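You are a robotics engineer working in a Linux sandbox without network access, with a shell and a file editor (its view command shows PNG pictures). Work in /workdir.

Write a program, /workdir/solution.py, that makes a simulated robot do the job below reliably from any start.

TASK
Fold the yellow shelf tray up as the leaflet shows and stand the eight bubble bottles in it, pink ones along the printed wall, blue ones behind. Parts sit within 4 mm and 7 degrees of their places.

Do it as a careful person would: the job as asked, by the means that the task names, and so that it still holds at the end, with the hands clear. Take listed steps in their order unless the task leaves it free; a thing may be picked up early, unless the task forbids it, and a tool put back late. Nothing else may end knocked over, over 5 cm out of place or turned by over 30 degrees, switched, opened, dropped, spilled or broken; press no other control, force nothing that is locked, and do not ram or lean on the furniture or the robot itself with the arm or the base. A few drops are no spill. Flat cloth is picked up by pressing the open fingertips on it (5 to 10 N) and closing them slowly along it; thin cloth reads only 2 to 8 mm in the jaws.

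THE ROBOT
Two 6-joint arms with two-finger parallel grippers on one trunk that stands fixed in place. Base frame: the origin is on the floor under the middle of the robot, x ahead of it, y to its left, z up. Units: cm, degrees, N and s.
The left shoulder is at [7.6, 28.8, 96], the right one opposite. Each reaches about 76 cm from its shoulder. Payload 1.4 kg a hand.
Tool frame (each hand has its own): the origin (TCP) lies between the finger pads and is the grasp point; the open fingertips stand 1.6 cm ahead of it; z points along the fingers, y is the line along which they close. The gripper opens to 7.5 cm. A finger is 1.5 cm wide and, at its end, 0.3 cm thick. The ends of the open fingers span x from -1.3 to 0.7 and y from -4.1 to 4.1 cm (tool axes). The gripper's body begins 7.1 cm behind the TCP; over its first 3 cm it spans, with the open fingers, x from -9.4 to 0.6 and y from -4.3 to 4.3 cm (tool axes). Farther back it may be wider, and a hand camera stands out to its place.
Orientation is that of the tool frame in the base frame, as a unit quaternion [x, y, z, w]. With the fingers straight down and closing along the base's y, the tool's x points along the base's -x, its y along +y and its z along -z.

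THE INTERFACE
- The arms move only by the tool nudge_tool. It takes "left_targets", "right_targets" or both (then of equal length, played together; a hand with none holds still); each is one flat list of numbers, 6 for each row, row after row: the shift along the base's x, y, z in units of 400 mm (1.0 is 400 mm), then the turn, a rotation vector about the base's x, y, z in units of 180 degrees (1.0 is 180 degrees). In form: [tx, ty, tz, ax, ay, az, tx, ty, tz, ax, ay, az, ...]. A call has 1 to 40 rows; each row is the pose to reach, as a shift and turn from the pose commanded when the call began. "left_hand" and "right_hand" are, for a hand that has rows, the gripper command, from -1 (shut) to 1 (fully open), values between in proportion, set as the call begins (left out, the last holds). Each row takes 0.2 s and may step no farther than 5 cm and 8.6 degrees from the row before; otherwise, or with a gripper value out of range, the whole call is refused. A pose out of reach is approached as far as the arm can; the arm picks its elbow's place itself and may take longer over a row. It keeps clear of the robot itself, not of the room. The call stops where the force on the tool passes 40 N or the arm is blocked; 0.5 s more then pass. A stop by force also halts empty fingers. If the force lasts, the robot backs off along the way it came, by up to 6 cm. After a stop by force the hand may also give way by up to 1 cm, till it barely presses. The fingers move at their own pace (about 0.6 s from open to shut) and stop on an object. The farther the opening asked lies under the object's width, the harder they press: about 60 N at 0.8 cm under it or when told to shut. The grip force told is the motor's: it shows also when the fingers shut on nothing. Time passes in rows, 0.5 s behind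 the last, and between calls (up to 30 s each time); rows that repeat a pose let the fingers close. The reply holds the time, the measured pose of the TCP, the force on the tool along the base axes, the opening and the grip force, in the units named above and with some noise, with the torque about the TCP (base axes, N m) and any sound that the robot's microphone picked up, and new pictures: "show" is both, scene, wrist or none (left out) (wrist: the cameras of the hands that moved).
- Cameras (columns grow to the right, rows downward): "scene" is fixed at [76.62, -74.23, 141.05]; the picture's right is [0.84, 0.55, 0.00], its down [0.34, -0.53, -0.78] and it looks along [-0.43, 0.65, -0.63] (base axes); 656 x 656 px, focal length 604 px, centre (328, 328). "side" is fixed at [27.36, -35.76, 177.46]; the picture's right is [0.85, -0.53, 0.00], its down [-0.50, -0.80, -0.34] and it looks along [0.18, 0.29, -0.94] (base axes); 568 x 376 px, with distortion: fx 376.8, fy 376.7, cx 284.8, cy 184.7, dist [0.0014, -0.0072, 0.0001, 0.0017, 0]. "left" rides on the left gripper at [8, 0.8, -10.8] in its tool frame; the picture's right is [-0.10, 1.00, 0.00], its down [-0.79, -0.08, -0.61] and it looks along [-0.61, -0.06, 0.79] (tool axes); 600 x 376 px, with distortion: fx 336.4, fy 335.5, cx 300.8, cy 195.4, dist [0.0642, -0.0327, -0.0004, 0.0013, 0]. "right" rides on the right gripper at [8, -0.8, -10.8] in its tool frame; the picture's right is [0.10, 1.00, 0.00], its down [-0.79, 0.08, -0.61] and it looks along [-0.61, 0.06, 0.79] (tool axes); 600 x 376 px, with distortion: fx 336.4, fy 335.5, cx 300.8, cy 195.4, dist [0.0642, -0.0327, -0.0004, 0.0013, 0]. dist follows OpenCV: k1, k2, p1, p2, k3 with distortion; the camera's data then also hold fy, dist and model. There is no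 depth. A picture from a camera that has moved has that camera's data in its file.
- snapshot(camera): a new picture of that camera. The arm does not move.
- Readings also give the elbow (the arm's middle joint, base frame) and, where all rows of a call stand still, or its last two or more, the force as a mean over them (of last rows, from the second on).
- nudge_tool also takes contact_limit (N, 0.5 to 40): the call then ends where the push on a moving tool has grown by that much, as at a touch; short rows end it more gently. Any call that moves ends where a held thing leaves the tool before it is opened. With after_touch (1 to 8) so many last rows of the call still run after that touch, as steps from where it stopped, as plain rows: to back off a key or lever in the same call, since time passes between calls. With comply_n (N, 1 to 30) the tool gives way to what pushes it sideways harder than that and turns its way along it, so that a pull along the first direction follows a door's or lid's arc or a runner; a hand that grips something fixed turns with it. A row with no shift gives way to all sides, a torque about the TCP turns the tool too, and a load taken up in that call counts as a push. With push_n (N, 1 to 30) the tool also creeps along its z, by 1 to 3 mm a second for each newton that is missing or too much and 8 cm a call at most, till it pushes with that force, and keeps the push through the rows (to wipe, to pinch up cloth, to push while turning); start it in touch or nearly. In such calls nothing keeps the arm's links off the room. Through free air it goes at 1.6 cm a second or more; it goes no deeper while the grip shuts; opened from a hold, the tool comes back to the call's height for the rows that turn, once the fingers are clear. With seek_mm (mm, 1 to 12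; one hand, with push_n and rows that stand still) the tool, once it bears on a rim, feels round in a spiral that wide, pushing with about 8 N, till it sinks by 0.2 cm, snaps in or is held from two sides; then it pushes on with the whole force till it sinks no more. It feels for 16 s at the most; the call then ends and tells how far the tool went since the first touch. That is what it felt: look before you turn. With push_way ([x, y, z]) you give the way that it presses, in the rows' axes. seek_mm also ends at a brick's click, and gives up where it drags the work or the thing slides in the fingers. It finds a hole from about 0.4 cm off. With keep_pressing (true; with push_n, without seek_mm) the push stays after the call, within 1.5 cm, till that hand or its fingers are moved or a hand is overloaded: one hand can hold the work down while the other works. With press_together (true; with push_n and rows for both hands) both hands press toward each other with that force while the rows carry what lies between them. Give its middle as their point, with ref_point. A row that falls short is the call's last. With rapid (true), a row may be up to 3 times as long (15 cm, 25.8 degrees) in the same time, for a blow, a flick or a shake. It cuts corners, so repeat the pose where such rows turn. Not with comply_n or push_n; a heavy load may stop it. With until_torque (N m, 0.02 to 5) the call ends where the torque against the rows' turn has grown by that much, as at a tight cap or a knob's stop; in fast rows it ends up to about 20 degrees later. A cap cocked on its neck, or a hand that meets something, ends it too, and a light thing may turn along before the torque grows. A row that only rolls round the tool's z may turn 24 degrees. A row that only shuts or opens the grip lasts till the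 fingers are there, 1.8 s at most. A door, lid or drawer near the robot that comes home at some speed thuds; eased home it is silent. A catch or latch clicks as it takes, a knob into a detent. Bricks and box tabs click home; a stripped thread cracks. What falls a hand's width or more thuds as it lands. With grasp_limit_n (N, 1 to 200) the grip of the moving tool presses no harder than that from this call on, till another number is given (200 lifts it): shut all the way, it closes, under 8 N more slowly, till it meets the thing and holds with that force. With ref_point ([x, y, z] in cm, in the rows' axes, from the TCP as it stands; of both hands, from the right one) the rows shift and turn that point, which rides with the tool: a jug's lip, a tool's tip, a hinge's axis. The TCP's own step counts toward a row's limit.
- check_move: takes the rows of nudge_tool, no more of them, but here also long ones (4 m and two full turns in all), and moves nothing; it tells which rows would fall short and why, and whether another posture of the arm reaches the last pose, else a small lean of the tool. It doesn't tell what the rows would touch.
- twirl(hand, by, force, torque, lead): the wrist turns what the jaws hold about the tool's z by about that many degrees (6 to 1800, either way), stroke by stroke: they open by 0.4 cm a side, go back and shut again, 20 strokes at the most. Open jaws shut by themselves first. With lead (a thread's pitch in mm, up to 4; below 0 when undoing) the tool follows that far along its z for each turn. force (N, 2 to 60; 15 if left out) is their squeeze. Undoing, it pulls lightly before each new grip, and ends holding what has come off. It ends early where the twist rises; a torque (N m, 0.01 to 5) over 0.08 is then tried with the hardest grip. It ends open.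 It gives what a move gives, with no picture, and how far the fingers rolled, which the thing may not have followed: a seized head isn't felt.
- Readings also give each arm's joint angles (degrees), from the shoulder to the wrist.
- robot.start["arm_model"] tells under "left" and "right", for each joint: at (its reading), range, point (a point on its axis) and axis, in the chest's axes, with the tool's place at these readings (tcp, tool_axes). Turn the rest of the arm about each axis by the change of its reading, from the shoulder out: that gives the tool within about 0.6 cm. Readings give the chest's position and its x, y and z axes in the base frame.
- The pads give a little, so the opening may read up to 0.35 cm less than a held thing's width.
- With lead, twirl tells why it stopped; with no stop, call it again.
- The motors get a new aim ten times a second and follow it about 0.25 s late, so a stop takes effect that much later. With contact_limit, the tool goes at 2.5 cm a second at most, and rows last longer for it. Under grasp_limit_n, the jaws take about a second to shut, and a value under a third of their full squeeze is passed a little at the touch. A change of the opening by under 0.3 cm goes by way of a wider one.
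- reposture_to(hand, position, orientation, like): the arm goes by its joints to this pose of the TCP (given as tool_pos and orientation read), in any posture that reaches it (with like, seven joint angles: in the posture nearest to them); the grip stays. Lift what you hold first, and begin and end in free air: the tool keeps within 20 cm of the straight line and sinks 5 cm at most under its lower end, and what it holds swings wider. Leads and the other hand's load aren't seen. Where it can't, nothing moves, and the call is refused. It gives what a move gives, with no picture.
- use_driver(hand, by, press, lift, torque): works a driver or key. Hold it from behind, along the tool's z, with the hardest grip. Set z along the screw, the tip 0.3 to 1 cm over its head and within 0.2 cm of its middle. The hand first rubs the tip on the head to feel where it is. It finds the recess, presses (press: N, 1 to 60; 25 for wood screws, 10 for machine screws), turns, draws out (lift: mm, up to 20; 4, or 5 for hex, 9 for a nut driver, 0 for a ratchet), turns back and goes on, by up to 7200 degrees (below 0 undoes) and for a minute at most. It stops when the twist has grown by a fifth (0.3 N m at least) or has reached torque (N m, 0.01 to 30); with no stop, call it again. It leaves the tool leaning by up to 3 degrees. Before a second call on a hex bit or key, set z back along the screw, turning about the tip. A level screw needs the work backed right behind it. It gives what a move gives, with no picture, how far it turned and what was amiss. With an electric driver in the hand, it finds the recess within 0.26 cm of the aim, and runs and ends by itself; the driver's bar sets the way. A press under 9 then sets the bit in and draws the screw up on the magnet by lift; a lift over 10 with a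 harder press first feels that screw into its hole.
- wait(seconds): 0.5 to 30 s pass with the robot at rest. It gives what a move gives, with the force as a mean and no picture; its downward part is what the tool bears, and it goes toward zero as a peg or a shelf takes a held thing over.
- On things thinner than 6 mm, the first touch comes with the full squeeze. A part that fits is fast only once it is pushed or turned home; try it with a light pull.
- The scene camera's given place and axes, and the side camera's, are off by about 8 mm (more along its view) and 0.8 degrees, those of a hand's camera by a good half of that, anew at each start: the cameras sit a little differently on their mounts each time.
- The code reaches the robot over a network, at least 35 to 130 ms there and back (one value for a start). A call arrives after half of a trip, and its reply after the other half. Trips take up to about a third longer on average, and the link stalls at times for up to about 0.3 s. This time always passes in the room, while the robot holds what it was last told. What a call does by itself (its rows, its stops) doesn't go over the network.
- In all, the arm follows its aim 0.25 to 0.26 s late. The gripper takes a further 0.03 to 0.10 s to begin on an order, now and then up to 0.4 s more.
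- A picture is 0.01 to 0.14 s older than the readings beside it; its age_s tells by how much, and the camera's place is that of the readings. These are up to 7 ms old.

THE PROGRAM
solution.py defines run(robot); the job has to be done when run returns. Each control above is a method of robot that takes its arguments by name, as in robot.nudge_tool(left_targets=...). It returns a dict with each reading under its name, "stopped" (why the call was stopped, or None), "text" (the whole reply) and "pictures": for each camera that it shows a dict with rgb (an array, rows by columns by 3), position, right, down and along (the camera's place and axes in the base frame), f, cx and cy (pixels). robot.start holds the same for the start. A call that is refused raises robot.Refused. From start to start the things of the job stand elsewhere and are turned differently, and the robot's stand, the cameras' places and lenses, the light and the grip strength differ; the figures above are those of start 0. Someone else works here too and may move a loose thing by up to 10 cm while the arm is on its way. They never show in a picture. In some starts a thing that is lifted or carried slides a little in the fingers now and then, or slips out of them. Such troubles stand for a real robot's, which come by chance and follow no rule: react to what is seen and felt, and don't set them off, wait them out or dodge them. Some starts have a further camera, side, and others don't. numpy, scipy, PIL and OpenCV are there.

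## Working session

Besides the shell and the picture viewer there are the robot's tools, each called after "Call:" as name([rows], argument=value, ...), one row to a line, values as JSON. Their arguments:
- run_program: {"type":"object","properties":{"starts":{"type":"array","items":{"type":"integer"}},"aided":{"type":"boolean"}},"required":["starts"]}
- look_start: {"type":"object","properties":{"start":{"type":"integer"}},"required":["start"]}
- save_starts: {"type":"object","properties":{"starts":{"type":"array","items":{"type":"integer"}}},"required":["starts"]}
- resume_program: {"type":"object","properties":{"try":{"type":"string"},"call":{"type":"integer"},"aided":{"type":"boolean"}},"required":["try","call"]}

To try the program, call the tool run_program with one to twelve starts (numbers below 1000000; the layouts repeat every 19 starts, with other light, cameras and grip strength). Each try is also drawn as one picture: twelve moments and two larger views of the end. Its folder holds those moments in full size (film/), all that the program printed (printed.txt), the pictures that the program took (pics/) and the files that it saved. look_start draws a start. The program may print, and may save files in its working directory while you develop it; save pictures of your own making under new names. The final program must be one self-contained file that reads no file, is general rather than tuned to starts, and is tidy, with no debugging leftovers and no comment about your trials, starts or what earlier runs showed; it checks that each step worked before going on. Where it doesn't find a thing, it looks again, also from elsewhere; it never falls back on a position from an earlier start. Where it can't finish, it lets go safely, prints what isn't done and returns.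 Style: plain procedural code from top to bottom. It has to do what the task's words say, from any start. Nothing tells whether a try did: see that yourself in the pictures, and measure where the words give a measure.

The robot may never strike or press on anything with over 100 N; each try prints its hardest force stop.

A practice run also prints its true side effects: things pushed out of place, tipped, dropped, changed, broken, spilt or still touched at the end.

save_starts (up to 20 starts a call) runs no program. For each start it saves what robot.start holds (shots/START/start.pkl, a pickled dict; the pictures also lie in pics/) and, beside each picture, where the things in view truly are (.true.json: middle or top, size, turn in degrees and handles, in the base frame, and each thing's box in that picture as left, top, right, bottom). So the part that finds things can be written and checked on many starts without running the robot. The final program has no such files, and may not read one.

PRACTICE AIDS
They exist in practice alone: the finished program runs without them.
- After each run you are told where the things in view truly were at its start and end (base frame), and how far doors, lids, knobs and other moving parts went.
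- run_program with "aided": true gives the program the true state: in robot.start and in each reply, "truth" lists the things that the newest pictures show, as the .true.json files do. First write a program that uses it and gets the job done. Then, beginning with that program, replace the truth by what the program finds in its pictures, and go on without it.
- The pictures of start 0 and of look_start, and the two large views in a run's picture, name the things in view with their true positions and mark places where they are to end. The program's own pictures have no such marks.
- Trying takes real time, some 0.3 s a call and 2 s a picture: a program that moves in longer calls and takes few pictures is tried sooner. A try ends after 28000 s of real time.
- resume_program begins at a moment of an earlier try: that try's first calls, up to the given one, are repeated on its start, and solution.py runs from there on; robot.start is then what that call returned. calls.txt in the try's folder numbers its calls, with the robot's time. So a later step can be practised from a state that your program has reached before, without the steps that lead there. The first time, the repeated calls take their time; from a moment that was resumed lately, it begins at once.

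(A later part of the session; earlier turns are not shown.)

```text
truly, parts that move: yellow shelf tray right front ear turns from 90 (shut) to 0 (open) degrees: 0 at the start, -5.3 to 148.7 on the way, 89.4 at the end; yellow shelf tray right inner wall turns from 90 (shut) to 0 (open) degrees: -0 at the start, -0 to 105.8 on the way, 90.5 at the end; yellow shelf tray right wall top turns from 90 (shut) to 0 (open) degrees: -0 at the start, -0 to 98.8 on the way, 88.7 at the end; yellow shelf tray right outer wall turns from 90 (shut) to 0 (open) degrees: 0 at the start, 0 to 90.6 on the way, 89.4 at the end; yellow shelf tray right back ear turns from 90 (shut) to 0 (open) degrees: -0 at the start, -9.7 to 158.8 on the way, 89.4 at the end; yellow shelf tray front wall turns from 90 (shut) to 0 (open) degrees: -0 at the start, -0 to 144 on the way, 88.1 at the end; yellow shelf tray back wall turns from 90 (shut) to 0 (open) degrees: -0 at the start, -0 to 146.2 on the way, 87.8 at the end; yellow shelf tray left front ear turns from 90 (shut) to 0 (open) degrees: -0 at the start, -16.5 to 148.8 on the way, 89.4 at the end
WORST 0.25

start 3004: the program ran to its end; ended at 1442 s after 871 calls; force stops 1, the hardest at 40 N; side effects: none; picture: runs/138_start3004/film.png
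truly, at the start (base frame, cm): yellow shelf tray middle [36.9, 9.8, 74.1], turned -101.0 degrees; small bubble bottle middle [25.3, 26.3, 79.9], turned 12.0 degrees; small bubble bottle middle [28.5, -23.7, 79.9], turned 19.0 degrees; small bubble bottle middle [26.9, 47.7, 79.9], turned 22.0 degrees; small bubble bottle middle [26.2, -33.7, 79.9], turned 56.0 degrees; small bubble bottle middle [42.7, -20.7, 79.9], turned -128.0 degrees; small bubble bottle middle [48.4, 27.0, 79.9], turned -2.0 degrees; small bubble bottle middle [33.6, -32.7, 79.9], turned -72.0 degrees; small bubble bottle middle [43.5, 39.9, 79.9], turned 129.0 degrees; yellow shelf tray left front ear middle [31.7, 23.6, 74.1], turned to -0.0 degrees (shut 90.0, open 0.0); yellow shelf tray left outer wall middle [39.4, 22.5, 74.1], turned to 0.0 degrees (shut 90.0, open 0.0); yellow shelf tray left wall top middle [39.9, 25.3, 74.1], turned to -0.0 degrees (shut 90.0, open 0.0); yellow shelf tray left inner wall middle [40.4, 28.0, 74.1], turned to -0.0 degrees (shut 90.0, open 0.0); yellow shelf tray left back ear middle [46.9, 20.6, 74.1], turned to 0.0 degrees (shut 90.0, open 0.0); yellow shelf tray front wall middle [29.1, 11.3, 74.1], turned to -0.0 degrees (shut 90.0, open 0.0); yellow shelf tray back wall middle [44.7, 8.3, 74.1], turned to -0.0 degrees (shut 90.0, open 0.0)
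truly, at the end (base frame, cm): yellow shelf tray middle [42.3, 1.9, 74.1], turned -90.0 degrees; small bubble bottle middle [44.9, 4.3, 80.2], turned 22.0 degrees; small bubble bottle middle [44.9, -0.4, 80.2], turned 4.0 degrees; small bubble bottle middle [44.9, 9.0, 80.2], turned -21.0 degrees; small bubble bottle middle [44.8, -5.3, 80.2], turned 62.0 degrees; small bubble bottle middle [39.9, -5.3, 80.2], turned -141.0 degrees; small bubble bottle middle [40.0, 4.3, 80.2], turned 1.0 degrees; small bubble bottle middle [39.9, -0.6, 80.2], turned -65.0 degrees; small bubble bottle middle [39.9, 9.0, 80.2], turned 113.0 degrees; yellow shelf tray left wall top middle [42.4, 12.1, 79.0], turned to 89.5 degrees (shut 90.0, open 0.0); yellow shelf tray left front ear middle [39.2, 12.1, 76.5], turned to 89.4 degrees (shut 90.0, open 0.0); yellow shelf tray left outer wall middle [42.4, 12.4, 76.6], turned to 89.4 degrees (shut 90.0, open 0.0); yellow shelf tray left inner wall middle [42.4, 11.7, 76.6], turned to 89.6 degrees (shut 90.0, open 0.0); yellow shelf tray right wall top middle [42.3, -8.3, 79.0], turned to 91.4 degrees (shut 90.0, open 0.0); yellow shelf tray left back ear middle [45.5, 12.1, 76.4], turned to 89.5 degrees (shut 90.0, open 0.0); yellow shelf tray right front ear middle [39.1, -8.3, 76.5], turned to 89.4 degrees (shut 90.0, open 0.0)
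truly, parts that move: yellow shelf tray left front ear turns from 90 (shut) to 0 (open) degrees: -0 at the start, -4.7 to 145 on the way, 89.4 at the end; yellow shelf tray left outer wall turns from 90 (shut) to 0 (open) degrees: 0 at the start, 0 to 90.5 on the way, 89.4 at the end; yellow shelf tray left wall top turns from 90 (shut) to 0 (open) degrees: -0 at the start, -0.1 to 98 on the way, 89.5 at the end; yellow shelf tray left inner wall turns from 90 (shut) to 0 (open) degrees: -0 at the start, -0.1 to 107 on the way, 89.6 at the end; yellow shelf tray left back ear turns from 90 (shut) to 0 (open) degrees: 0 at the start, -10.8 to 143.5 on the way, 89.5 at the end; yellow shelf tray front wall turns from 90 (shut) to 0 (open) degrees: -0 at the start, -0 to 143.8 on the way, 88.1 at the end; yellow shelf tray back wall turns from 90 (shut) to 0 (open) degrees: -0 at the start, -0 to 146.9 on the way, 91 at the end; yellow shelf tray right inner wall turns from 90 (shut) to 0 (open) degrees: -0 at the start, -0 to 110.7 on the way, 87.8 at the end
@168 RETRY begin_walls () stopped in row 2 (left hand): F at 40 N 
@670 SHORT call 670 ["right hand out of reach, approached as far as the arm can: row 3 (row 3: the arm would meet the robot's body; sho
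WORST 0.25

start 3005: the program ran to its end; ended at 1558 s after 943 calls; force stops 0; side effects: none; picture: runs/138_start3005/film.png
truly, at the start (base frame, cm): yellow shelf tray middle [48.2, -2.2, 74.1], turned -77.0 degrees; small bubble bottle middle [36.2, 14.2, 79.9], turned -18.0 degrees; small bubble bottle middle [38.0, -37.0, 79.9], turned 26.0 degrees; small bubble bottle middle [38.5, 32.1, 79.9], turned 40.0 degrees; small bubble bottle middle [42.4, -44.9, 79.9], turned -51.0 degrees; small bubble bottle middle [57.8, -27.6, 79.9], turned 142.0 degrees; small bubble bottle middle [42.7, 24.4, 79.9], turned 94.0 degrees; small bubble bottle middle [55.4, -50.1, 79.9], turned 110.0 degrees; small bubble bottle middle [64.5, 28.2, 79.9], turned 104.0 degrees; yellow shelf tray left inner wall middle [44.0, 15.8, 74.1], turned to -0.0 degrees (shut 90.0, open 0.0); yellow shelf tray left wall top middle [44.7, 13.1, 74.1], turned to -0.0 degrees (shut 90.0, open 0.0); yellow shelf tray left front ear middle [37.8, 8.2, 74.1], turned to -0.0 degrees (shut 90.0, open 0.0); yellow shelf tray left outer wall middle [45.3, 10.4, 74.1], turned to 0.0 degrees (shut 90.0, open 0.0)
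truly, at the end (base frame, cm): yellow shelf tray middle [42.2, 2.3, 74.1], turned -89.0 degrees; small bubble bottle middle [44.7, 4.7, 80.2], turned 8.0 degrees; small bubble bottle middle [44.6, 0.0, 80.2], turned 40.0 degrees; small bubble bottle middle [44.4, 9.5, 80.2], turned 42.0 degrees; small bubble bottle middle [44.8, -4.9, 80.2], turned -27.0 degrees; small bubble bottle middle [39.6, -0.3, 80.2], turned 141.0 degrees; small bubble bottle middle [39.7, 4.7, 80.2], turned 98.0 degrees; small bubble bottle middle [39.7, -4.9, 80.2], turned 134.0 degrees; small bubble bottle middle [39.4, 9.4, 80.2], turned 106.0 degrees; yellow shelf tray left wall top middle [42.0, 12.5, 79.0], turned to 92.3 degrees (shut 90.0, open 0.0); yellow shelf tray left front ear middle [38.9, 12.5, 76.5], turned to 89.4 degrees (shut 90.0, open 0.0); yellow shelf tray left outer wall middle [42.0, 12.9, 76.6], turned to 89.4 degrees (shut 90.0, open 0.0); yellow shelf tray left inner wall middle [42.0, 12.1, 76.6], turned to 86.8 degrees (shut 90.0, open 0.0); yellow shelf tray right wall top middle [42.3, -7.9, 79.0], turned to 90.2 degrees (shut 90.0, open 0.0); yellow shelf tray left back ear middle [45.2, 12.5, 76.5], turned to 89.4 degrees (shut 90.0, open 0.0); yellow shelf tray right front ear middle [39.1, -7.9, 76.5], turned to 89.4 degrees (shut 90.0, open 0.0)
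truly, parts that move: yellow shelf tray left inner wall turns from 90 (shut) to 0 (open) degrees: -0 at the start, -0 to 108.5 on the way, 86.8 at the end; yellow shelf tray left wall top turns from 90 (shut) to 0 (open) degrees: -0 at the start, -0.1 to 98.7 on the way, 92.3 at the end; yellow shelf tray left front ear turns from 90 (shut) to 0 (open) degrees: -0 at the start, -16.8 to 148.4 on the way, 89.4 at the end; yellow shelf tray left outer wall turns from 90 (shut) to 0 (open) degrees: 0 at the start, 0 to 90.5 on the way, 89.4 at the end; yellow shelf tray right front ear turns from 90 (shut) to 0 (open) degrees: 0 at the start, -5.5 to 148.8 on the way, 89.4 at the end; yellow shelf tray right inner wall turns from 90 (shut) to 0 (open) degrees: -0 at the start, -0 to 110.5 on the way, 89 at the end; yellow shelf tray right wall top turns from 90 (shut) to 0 (open) degrees: -0 at the start, -0 to 96.9 on the way, 90.2 at the end; yellow shelf tray right outer wall turns from 90 (shut) to 0 (open) degrees: 0 at the start, 0 to 90.5 on the way, 89.4 at the end
@118 RETRY begin_walls () the left arm cannot reach [54.8 35.2 86.4]
@151 recount {'blue': 0, 'pink': 0}
@414 RETRY close_end ('left',) an end flap still lies flat
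WORST 0.23

start 3006: the program ran to its end; ended at 1503 s after 854 calls; force stops 0; side effects: none; picture: runs/138_start3006/film.png
truly, at the start (base frame, cm): yellow shelf tray middle [48.9, 7.8, 74.1], turned -65.0 degrees; small bubble bottle middle [36.8, 36.1, 79.9], turned 3.0 degrees; small bubble bottle middle [40.0, -19.9, 79.9], turned 102.0 degrees; small bubble bottle middle [40.9, 49.3, 79.9], turned 117.0 degrees; small bubble bottle middle [44.9, -38.5, 79.9], turned 76.0 degrees; small bubble bottle middle [52.0, -22.8, 79.9], turned -81.0 degrees; small bubble bottle middle [58.7, 30.4, 79.9], turned 2.0 degrees; small bubble bottle middle [57.6, -32.4, 79.9], turned -15.0 degrees; small bubble bottle middle [62.1, 38.5, 79.9], turned 36.0 degrees; yellow shelf tray left inner wall middle [41.0, 24.6, 74.1], turned to -0.0 degrees (shut 90.0, open 0.0); yellow shelf tray left wall top middle [42.2, 22.1, 74.1], turned to -0.0 degrees (shut 90.0, open 0.0); yellow shelf tray left outer wall middle [43.4, 19.6, 74.1], turned to 0.0 degrees (shut 90.0, open 0.0); yellow shelf tray left front ear middle [36.5, 15.9, 74.1], turned to -0.0 degrees (shut 90.0, open 0.0); yellow shelf tray left back ear middle [50.6, 22.4, 74.1], turned to 0.0 degrees (shut 90.0, open 0.0); divider holder middle [50.6, -85.0, 75.3], turned 0.0 degrees
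truly, at the end (base frame, cm): yellow shelf tray middle [42.3, 2.5, 74.1], turned -89.0 degrees; small bubble bottle middle [44.8, 4.8, 80.2], turned -8.0 degrees; small bubble bottle middle [45.0, 0.2, 80.2], turned 87.0 degrees; small bubble bottle middle [44.8, 9.7, 80.2], turned 88.0 degrees; small bubble bottle middle [44.8, -4.6, 80.2], turned 91.0 degrees; small bubble bottle middle [39.9, -4.7, 80.2], turned -88.0 degrees; small bubble bottle middle [39.8, 4.9, 80.2], turned 1.0 degrees; small bubble bottle middle [39.9, 0.1, 80.2], turned -10.0 degrees; small bubble bottle middle [39.6, 9.7, 80.2], turned 27.0 degrees; yellow shelf tray left wall top middle [42.2, 12.8, 79.0], turned to 93.3 degrees (shut 90.0, open 0.0); yellow shelf tray left front ear middle [39.0, 12.7, 76.5], turned to 89.4 degrees (shut 90.0, open 0.0); yellow shelf tray left outer wall middle [42.2, 13.1, 76.6], turned to 89.4 degrees (shut 90.0, open 0.0); yellow shelf tray left inner wall middle [42.2, 12.4, 76.6], turned to 85.9 degrees (shut 90.0, open 0.0); yellow shelf tray right wall top middle [42.4, -7.7, 79.1], turned to 88.5 degrees (shut 90.0, open 0.0); yellow shelf tray right front ear middle [39.3, -7.7, 76.5], turned to 89.4 degrees (shut 90.0, open 0.0); yellow shelf tray left back ear middle [45.4, 12.8, 76.6], turned to 89.4 degrees (shut 90.0, open 0.0)
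truly, parts that move: yellow shelf tray left inner wall turns from 90 (shut) to 0 (open) degrees: -0 at the start, -0 to 107.1 on the way, 85.9 at the end; yellow shelf tray left wall top turns from 90 (shut) to 0 (open) degrees: -0 at the start, -0 to 98.4 on the way, 93.3 at the end; yellow shelf tray left outer wall turns from 90 (shut) to 0 (open) degrees: 0 at the start, 0 to 90.5 on the way, 89.4 at the end; yellow shelf tray left front ear turns from 90 (shut) to 0 (open) degrees: -0 at the start, -17.3 to 149.6 on the way, 89.4 at the end; yellow shelf tray left back ear turns from 90 (shut) to 0 (open) degrees: 0 at the start, -23 to 142.9 on the way, 89.4 at the end; yellow shelf tray front wall turns from 90 (shut) to 0 (open) degrees: -0 at the start, -0 to 144.2 on the way, 88.4 at the end; yellow shelf tray right front ear turns from 90 (shut) to 0 (open) degrees: 0 at the start, -6.1 to 149.6 on the way, 89.4 at the end; yellow shelf tray back wall turns from 90 (shut) to 0 (open) degrees: -0 at the start, -0 to 146.4 on the way, 86.3 at the end
WORST 0.18

start 3007: the program ran to its end; ended at 1561 s after 901 calls; force stops 1, the hardest at 40 N; side effects: none; picture: runs/138_start3007/film.png
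truly, at the start (base frame, cm): yellow shelf tray middle [31.8, 4.7, 74.1], turned -99.0 degrees; small bubble bottle middle [20.5, 18.7, 79.9], turned 11.0 degrees; small bubble bottle middle [27.7, -31.1, 79.9], turned 19.0 degrees; small bubble bottle middle [42.5, 30.4, 79.9], turned 26.0 degrees; small bubble bottle middle [22.9, -41.5, 79.9], turned 67.0 degrees; small bubble bottle middle [35.6, -28.0, 79.9], turned -17.0 degrees; small bubble bottle middle [28.9, 32.7, 79.9], turned -12.0 degrees; small bubble bottle middle [50.2, -37.7, 79.9], turned 52.0 degrees; small bubble bottle middle [47.6, 39.1, 79.9], turned 43.0 degrees; yellow shelf tray left front ear middle [26.0, 18.3, 74.1], turned to -0.0 degrees (shut 90.0, open 0.0); yellow shelf tray left outer wall middle [33.8, 17.6, 74.1], turned to 0.0 degrees (shut 90.0, open 0.0); yellow shelf tray left wall top middle [34.2, 20.3, 74.1], turned to -0.0 degrees (shut 90.0, open 0.0); yellow shelf tray left inner wall middle [34.6, 23.0, 74.1], turned to -0.0 degrees (shut 90.0, open 0.0); yellow shelf tray front wall middle [24.0, 5.9, 74.1], turned to -0.0 degrees (shut 90.0, open 0.0); yellow shelf tray left back ear middle [41.4, 16.0, 74.1], turned to 0.0 degrees (shut 90.0, open 0.0); yellow shelf tray right inner wall middle [29.0, -13.6, 74.1], turned to -0.0 degrees (shut 90.0, open 0.0)
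truly, at the end (base frame, cm): yellow shelf tray middle [39.8, 1.9, 74.1], turned -90.0 degrees; small bubble bottle middle [42.4, 8.9, 80.2], turned 10.0 degrees; small bubble bottle middle [42.4, -0.5, 80.2], turned 24.0 degrees; small bubble bottle middle [42.4, 4.3, 80.2], turned 24.0 degrees; small bubble bottle middle [42.3, -5.4, 80.2], turned 86.0 degrees; small bubble bottle middle [37.3, -0.6, 80.2], turned -20.0 degrees; small bubble bottle middle [37.2, 4.3, 80.2], turned -20.0 degrees; small bubble bottle middle [37.3, -5.2, 80.2], turned 63.0 degrees; small bubble bottle middle [37.4, 8.9, 80.2], turned 29.0 degrees; yellow shelf tray left wall top middle [39.8, 12.1, 79.0], turned to 92.1 degrees (shut 90.0, open 0.0); yellow shelf tray left front ear middle [36.7, 12.1, 76.5], turned to 89.4 degrees (shut 90.0, open 0.0); yellow shelf tray left outer wall middle [39.8, 12.4, 76.6], turned to 89.4 degrees (shut 90.0, open 0.0); yellow shelf tray left inner wall middle [39.8, 11.7, 76.6], turned to 87.0 degrees (shut 90.0, open 0.0); yellow shelf tray right wall top middle [39.9, -8.4, 79.0], turned to 93.4 degrees (shut 90.0, open 0.0); yellow shelf tray left back ear middle [43.1, 12.1, 76.6], turned to 89.4 degrees (shut 90.0, open 0.0); yellow shelf tray right front ear middle [36.7, -8.4, 76.5], turned to 89.4 degrees (shut 90.0, open 0.0)
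truly, parts that move: yellow shelf tray left front ear turns from 90 (shut) to 0 (open) degrees: -0 at the start, -4.5 to 152.3 on the way, 89.4 at the end; yellow shelf tray left outer wall turns from 90 (shut) to 0 (open) degrees: 0 at the start, 0 to 90.6 on the way, 89.4 at the end; yellow shelf tray left wall top turns from 90 (shut) to 0 (open) degrees: -0 at the start, -0 to 98.6 on the way, 92.1 at the end; yellow shelf tray left inner wall turns from 90 (shut) to 0 (open) degrees: -0 at the start, -0 to 108.4 on the way, 87 at the end; yellow shelf tray front wall turns from 90 (shut) to 0 (open) degrees: -0 at the start, -0 to 143.7 on the way, 88.2 at the end; yellow shelf tray left back ear turns from 90 (shut) to 0 (open) degrees: 0 at the start, -4.9 to 143.1 on the way, 89.4 at the end; yellow shelf tray right inner wall turns from 90 (shut) to 0 (open) degrees: -0 at the start, -0 to 110.3 on the way, 85.8 at the end; yellow shelf tray right wall top turns from 90 (shut) to 0 (open) degrees: -0 at the start, -0 to 98.1 on the way, 93.4 at the end
@158 RETRY begin_walls () stopped in row 5 (left hand): F at 40 N 
WORST 0.25

start 3008: the program ran to its end; ended at 1572 s after 943 calls; force stops 1, the hardest at 40 N; side effects: none; picture: runs/138_start3008/film.png
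truly, at the start (base frame, cm): yellow shelf tray middle [41.6, -8.6, 74.1], turned -94.0 degrees; small bubble bottle middle [33.7, 24.2, 79.9], turned -27.0 degrees; small bubble bottle middle [31.3, -30.0, 79.9], turned 11.0 degrees; small bubble bottle middle [31.7, 32.2, 79.9], turned -132.0 degrees; small bubble bottle middle [32.2, -43.9, 79.9], turned -48.0 degrees; small bubble bottle middle [46.5, -34.3, 79.9], turned -44.0 degrees; small bubble bottle middle [56.8, 24.8, 79.9], turned 75.0 degrees; small bubble bottle middle [44.2, -43.7, 79.9], turned 5.0 degrees; small bubble bottle middle [43.2, 23.1, 79.9], turned 45.0 degrees; yellow shelf tray right front ear middle [32.9, -20.6, 74.1], turned to 0.0 degrees (shut 90.0, open 0.0); yellow shelf tray front wall middle [33.7, -8.0, 74.1], turned to -0.0 degrees (shut 90.0, open 0.0); yellow shelf tray right outer wall middle [40.7, -21.6, 74.1], turned to 0.0 degrees (shut 90.0, open 0.0); yellow shelf tray right wall top middle [40.5, -24.4, 74.1], turned to -0.0 degrees (shut 90.0, open 0.0); yellow shelf tray right inner wall middle [40.3, -27.1, 74.1], turned to -0.0 degrees (shut 90.0, open 0.0); yellow shelf tray right back ear middle [48.4, -21.7, 74.1], turned to -0.0 degrees (shut 90.0, open 0.0); yellow shelf tray left front ear middle [34.8, 4.5, 74.1], turned to -0.0 degrees (shut 90.0, open 0.0)
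truly, at the end (base frame, cm): yellow shelf tray middle [41.8, 1.9, 74.1], turned -90.0 degrees; small bubble bottle middle [44.3, 4.3, 80.2], turned -15.0 degrees; small bubble bottle middle [44.2, -5.3, 80.2], turned 12.0 degrees; small bubble bottle middle [44.1, 9.1, 80.2], turned -138.0 degrees; small bubble bottle middle [44.3, -0.5, 80.2], turned -18.0 degrees; small bubble bottle middle [39.2, -0.5, 80.2], turned -37.0 degrees; small bubble bottle middle [39.3, 9.0, 80.2], turned 83.0 degrees; small bubble bottle middle [39.1, -5.2, 80.2], turned 25.0 degrees; small bubble bottle middle [39.1, 4.4, 80.2], turned 54.0 degrees; yellow shelf tray left wall top middle [41.9, 12.1, 79.0], turned to 92.2 degrees (shut 90.0, open 0.0); yellow shelf tray left front ear middle [38.7, 12.1, 76.5], turned to 89.4 degrees (shut 90.0, open 0.0); yellow shelf tray left outer wall middle [41.9, 12.5, 76.6], turned to 89.4 degrees (shut 90.0, open 0.0); yellow shelf tray left inner wall middle [41.8, 11.7, 76.6], turned to 86.9 degrees (shut 90.0, open 0.0); yellow shelf tray left back ear middle [44.9, 12.1, 76.4], turned to 89.5 degrees (shut 90.0, open 0.0); yellow shelf tray right wall top middle [41.7, -8.3, 79.0], turned to 92.5 degrees (shut 90.0, open 0.0); yellow shelf tray right front ear middle [38.5, -8.3, 76.5], turned to 89.4 degrees (shut 90.0, open 0.0)
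truly, parts that move: yellow shelf tray right front ear turns from 90 (shut) to 0 (open) degrees: 0 at the start, -18.3 to 150.6 on the way, 89.4 at the end; yellow shelf tray front wall turns from 90 (shut) to 0 (open) degrees: -0 at the start, -0 to 144.6 on the way, 88.4 at the end; yellow shelf tray right outer wall turns from 90 (shut) to 0 (open) degrees: 0 at the start, 0 to 90.6 on the way, 89.4 at the end; yellow shelf tray right wall top turns from 90 (shut) to 0 (open) degrees: -0 at the start, -0.1 to 98.6 on the way, 92.5 at the end; yellow shelf tray right inner wall turns from 90 (shut) to 0 (open) degrees: -0 at the start, -0.1 to 111 on the way, 86.7 at the end; yellow shelf tray right back ear turns from 90 (shut) to 0 (open) degrees: -0 at the start, -22.9 to 161.2 on the way, 89.5 at the end; yellow shelf tray left front ear turns from 90 (shut) to 0 (open) degrees: -0 at the start, -7 to 149.9 on the way, 89.4 at the end; yellow shelf tray left inner wall turns from 90 (shut) to 0 (open) degrees: -0 at the start, -0 to 107.5 on the way, 86.9 at the end
@293 RETRY raise_wall ('right', 1) stopped in row 11 (left hand): F at 40 N 
WORST 0.25

start 3009: the program ran to its end; ended at 1541 s after 872 calls; force stops 2, the hardest at 40 N; side effects: none; picture: runs/138_start3009/film.png
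truly, at the start (base frame, cm): yellow shelf tray middle [37.9, 13.0, 74.1], turned -66.0 degrees; small bubble bottle middle [26.8, 35.5, 79.9], turned 19.0 degrees; small bubble bottle middle [32.6, -17.4, 79.9], turned -2.0 degrees; small bubble bottle middle [34.9, 52.3, 79.9], turned 23.0 degrees; small bubble bottle middle [28.8, -27.5, 79.9], turned 76.0 degrees; small bubble bottle middle [45.3, -17.2, 79.9], turned -61.0 degrees; small bubble bottle middle [29.7, 42.5, 79.9], turned -13.0 degrees; small bubble bottle middle [49.4, -33.4, 79.9], turned 26.0 degrees; small bubble bottle middle [46.8, 42.5, 79.9], turned -63.0 degrees; yellow shelf tray left inner wall middle [30.3, 29.9, 74.1], turned to -0.0 degrees (shut 90.0, open 0.0); yellow shelf tray left wall top middle [31.5, 27.4, 74.1], turned to -0.0 degrees (shut 90.0, open 0.0); yellow shelf tray left back ear middle [39.9, 27.6, 74.1], turned to 0.0 degrees (shut 90.0, open 0.0); yellow shelf tray left outer wall middle [32.6, 24.8, 74.1], turned to 0.0 degrees (shut 90.0, open 0.0); yellow shelf tray left front ear middle [25.7, 21.3, 74.1], turned to -0.0 degrees (shut 90.0, open 0.0); yellow shelf tray back wall middle [45.1, 16.2, 74.1], turned to -0.0 degrees (shut 90.0, open 0.0); yellow shelf tray front wall middle [30.6, 9.8, 74.1], turned to -0.0 degrees (shut 90.0, open 0.0)
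truly, at the end (base frame, cm): yellow shelf tray middle [40.7, 2.0, 74.1], turned -90.0 degrees; small bubble bottle middle [43.2, 4.4, 80.2], turned 4.0 degrees; small bubble bottle middle [43.2, -0.5, 80.2], turned -25.0 degrees; small bubble bottle middle [43.2, 9.0, 80.2], turned -15.0 degrees; small bubble bottle middle [43.1, -5.2, 80.2], turned 71.0 degrees; small bubble bottle middle [38.2, -5.3, 80.2], turned -78.0 degrees; small bubble bottle middle [38.2, 4.4, 80.2], turned -45.0 degrees; small bubble bottle middle [38.2, -0.5, 80.2], turned 30.0 degrees; small bubble bottle middle [38.2, 9.1, 80.2], turned -81.0 degrees; yellow shelf tray left wall top middle [40.7, 12.2, 79.0], turned to 89.8 degrees (shut 90.0, open 0.0); yellow shelf tray left front ear middle [37.5, 12.2, 76.5], turned to 89.4 degrees (shut 90.0, open 0.0); yellow shelf tray left outer wall middle [40.7, 12.5, 76.6], turned to 89.4 degrees (shut 90.0, open 0.0); yellow shelf tray left inner wall middle [40.7, 11.8, 76.6], turned to 89.3 degrees (shut 90.0, open 0.0); yellow shelf tray left back ear middle [43.8, 12.2, 76.5], turned to 89.5 degrees (shut 90.0, open 0.0); yellow shelf tray right wall top middle [40.6, -8.2, 79.0], turned to 92.4 degrees (shut 90.0, open 0.0); yellow shelf tray right front ear middle [37.5, -8.2, 76.5], turned to 89.4 degrees (shut 90.0, open 0.0)
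truly, parts that move: yellow shelf tray left inner wall turns from 90 (shut) to 0 (open) degrees: -0 at the start, -0.1 to 111.3 on the way, 89.3 at the end; yellow shelf tray left wall top turns from 90 (shut) to 0 (open) degrees: -0 at the start, -0.1 to 98.4 on the way, 89.8 at the end; yellow shelf tray left back ear turns from 90 (shut) to 0 (open) degrees: 0 at the start, -24.8 to 141.5 on the way, 89.5 at the end; yellow shelf tray left outer wall turns from 90 (shut) to 0 (open) degrees: 0 at the start, 0 to 90.6 on the way, 89.4 at the end; yellow shelf tray left front ear turns from 90 (shut) to 0 (open) degrees: -0 at the start, -16.2 to 149.8 on the way, 89.4 at the end; yellow shelf tray back wall turns from 90 (shut) to 0 (open) degrees: -0 at the start, -0 to 147.1 on the way, 89.7 at the end; yellow shelf tray front wall turns from 90 (shut) to 0 (open) degrees: -0 at the start, -0 to 143.8 on the way, 88.6 at the end; yellow shelf tray right front ear turns from 90 (shut) to 0 (open) degrees: 0 at the start, -4.9 to 148.1 on the way, 89.4 at the end
@145 RETRY begin_walls () stopped in row 4 (right hand): F at 40 N 
@280 RETRY raise_wall ('left', -1) stopped in row 3 (right hand): F at 40 N 
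WORST 0.21

start 3010: the program ran to its end; ended at 1574 s after 907 calls; force stops 0; side effects: none; picture: runs/138_start3010/film.png
truly, at the start (base frame, cm): yellow shelf tray middle [46.4, 6.6, 74.1], turned -59.0 degrees; small bubble bottle middle [33.0, 31.6, 79.9], turned 6.0 degrees; small bubble bottle middle [31.6, -22.3, 79.9], turned -3.0 degrees; small bubble bottle middle [38.5, 44.4, 79.9], turned 45.0 degrees; small bubble bottle middle [39.1, -37.4, 79.9], turned 22.0 degrees; small bubble bottle middle [50.3, -22.1, 79.9], turned -1.0 degrees; small bubble bottle middle [55.3, 23.5, 79.9], turned 30.0 degrees; small bubble bottle middle [48.8, -37.5, 79.9], turned 111.0 degrees; small bubble bottle middle [46.1, 32.1, 79.9], turned -146.0 degrees; yellow shelf tray left front ear middle [33.2, 13.3, 74.1], turned to -0.0 degrees (shut 90.0, open 0.0); yellow shelf tray left wall top middle [38.1, 20.1, 74.1], turned to -0.0 degrees (shut 90.0, open 0.0); yellow shelf tray left inner wall middle [36.7, 22.4, 74.1], turned to -0.0 degrees (shut 90.0, open 0.0); yellow shelf tray left outer wall middle [39.6, 17.7, 74.1], turned to 0.0 degrees (shut 90.0, open 0.0); yellow shelf tray front wall middle [39.6, 2.5, 74.1], turned to -0.0 degrees (shut 90.0, open 0.0); yellow shelf tray left back ear middle [46.4, 21.4, 74.1], turned to 0.0 degrees (shut 90.0, open 0.0); yellow shelf tray back wall middle [53.1, 10.7, 74.1], turned to -0.0 degrees (shut 90.0, open 0.0)
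truly, at the end (base frame, cm): yellow shelf tray middle [41.0, 1.4, 74.1], turned -90.0 degrees; small bubble bottle middle [43.5, 3.7, 80.2], turned 0.0 degrees; small bubble bottle middle [43.5, -1.0, 80.2], turned -20.0 degrees; small bubble bottle middle [43.5, 8.5, 80.2], turned 20.0 degrees; small bubble bottle middle [43.7, -5.7, 80.2], turned 36.0 degrees; small bubble bottle middle [38.3, -5.9, 80.2], turned -11.0 degrees; small bubble bottle middle [38.5, 8.6, 80.2], turned 36.0 degrees; small bubble bottle middle [38.7, -1.1, 80.2], turned 122.0 degrees; small bubble bottle middle [38.5, 3.8, 80.2], turned -150.0 degrees; yellow shelf tray left wall top middle [41.0, 11.6, 79.0], turned to 91.0 degrees (shut 90.0, open 0.0); yellow shelf tray left front ear middle [37.8, 11.6, 76.5], turned to 89.4 degrees (shut 90.0, open 0.0); yellow shelf tray left outer wall middle [41.0, 12.0, 76.6], turned to 89.4 degrees (shut 90.0, open 0.0); yellow shelf tray left inner wall middle [41.0, 11.2, 76.6], turned to 88.2 degrees (shut 90.0, open 0.0); yellow shelf tray right wall top middle [41.0, -8.8, 79.1], turned to 87.1 degrees (shut 90.0, open 0.0); yellow shelf tray right front ear middle [37.9, -8.8, 76.5], turned to 89.4 degrees (shut 90.0, open 0.0); yellow shelf tray left back ear middle [44.2, 11.6, 76.6], turned to 89.4 degrees (shut 90.0, open 0.0)
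truly, parts that move: yellow shelf tray left front ear turns from 90 (shut) to 0 (open) degrees: -0 at the start, -17.7 to 147.1 on the way, 89.4 at the end; yellow shelf tray left wall top turns from 90 (shut) to 0 (open) degrees: -0 at the start, -0.1 to 98.4 on the way, 91 at the end; yellow shelf tray left inner wall turns from 90 (shut) to 0 (open) degrees: -0 at the start, -0.1 to 111.2 on the way, 88.2 at the end; yellow shelf tray left outer wall turns from 90 (shut) to 0 (open) degrees: 0 at the start, 0 to 90.6 on the way, 89.4 at the end; yellow shelf tray front wall turns from 90 (shut) to 0 (open) degrees: -0 at the start, -0 to 144.4 on the way, 88.3 at the end; yellow shelf tray left back ear turns from 90 (shut) to 0 (open) degrees: 0 at the start, -22.4 to 142.5 on the way, 89.4 at the end; yellow shelf tray back wall turns from 90 (shut) to 0 (open) degrees: -0 at the start, -0 to 146.2 on the way, 86.1 at the end; yellow shelf tray right front ear turns from 90 (shut) to 0 (open) degrees: 0 at the start, -6.5 to 151.8 on the way, 89.4 at the end
WORST 0.27
```

```bash
cd /workdir && python3 mkfinal.py && wc -l solution.py && diff solution.py good_v2_untested.py && echo same && cat dev/err.py
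```

```text
unused globals ['run']
long lines [] 2015
2014 solution.py
same
import sys,numpy as np
# name  tray x y | left top x y | right top x y | 8 bottles x y
for l in sys.stdin:
    if not l.strip(): continue
    n,*v=l.split(); v=np.array(v,float).reshape(-1,2); c,a,b,B=v[0],v[1],v[2],v[3:]
    Y=(a-b)/np.linalg.norm(a-b); X=np.array([Y[1],-Y[0]]); P=np.c_[(B-c)@X,(B-c)@Y]
    E=[p-min(([2.55 if i<4 else -2.55,y] for y in(-7.2,-2.4,2.4,7.2)),key=lambda s:np.linalg.norm(p-s)) for i,p in enumerate(P)]
    print(n,'worst mm',round(10*np.linalg.norm(E,axis=1).max(),1),'mean',(10*np.mean(E,0)).round(1))
```

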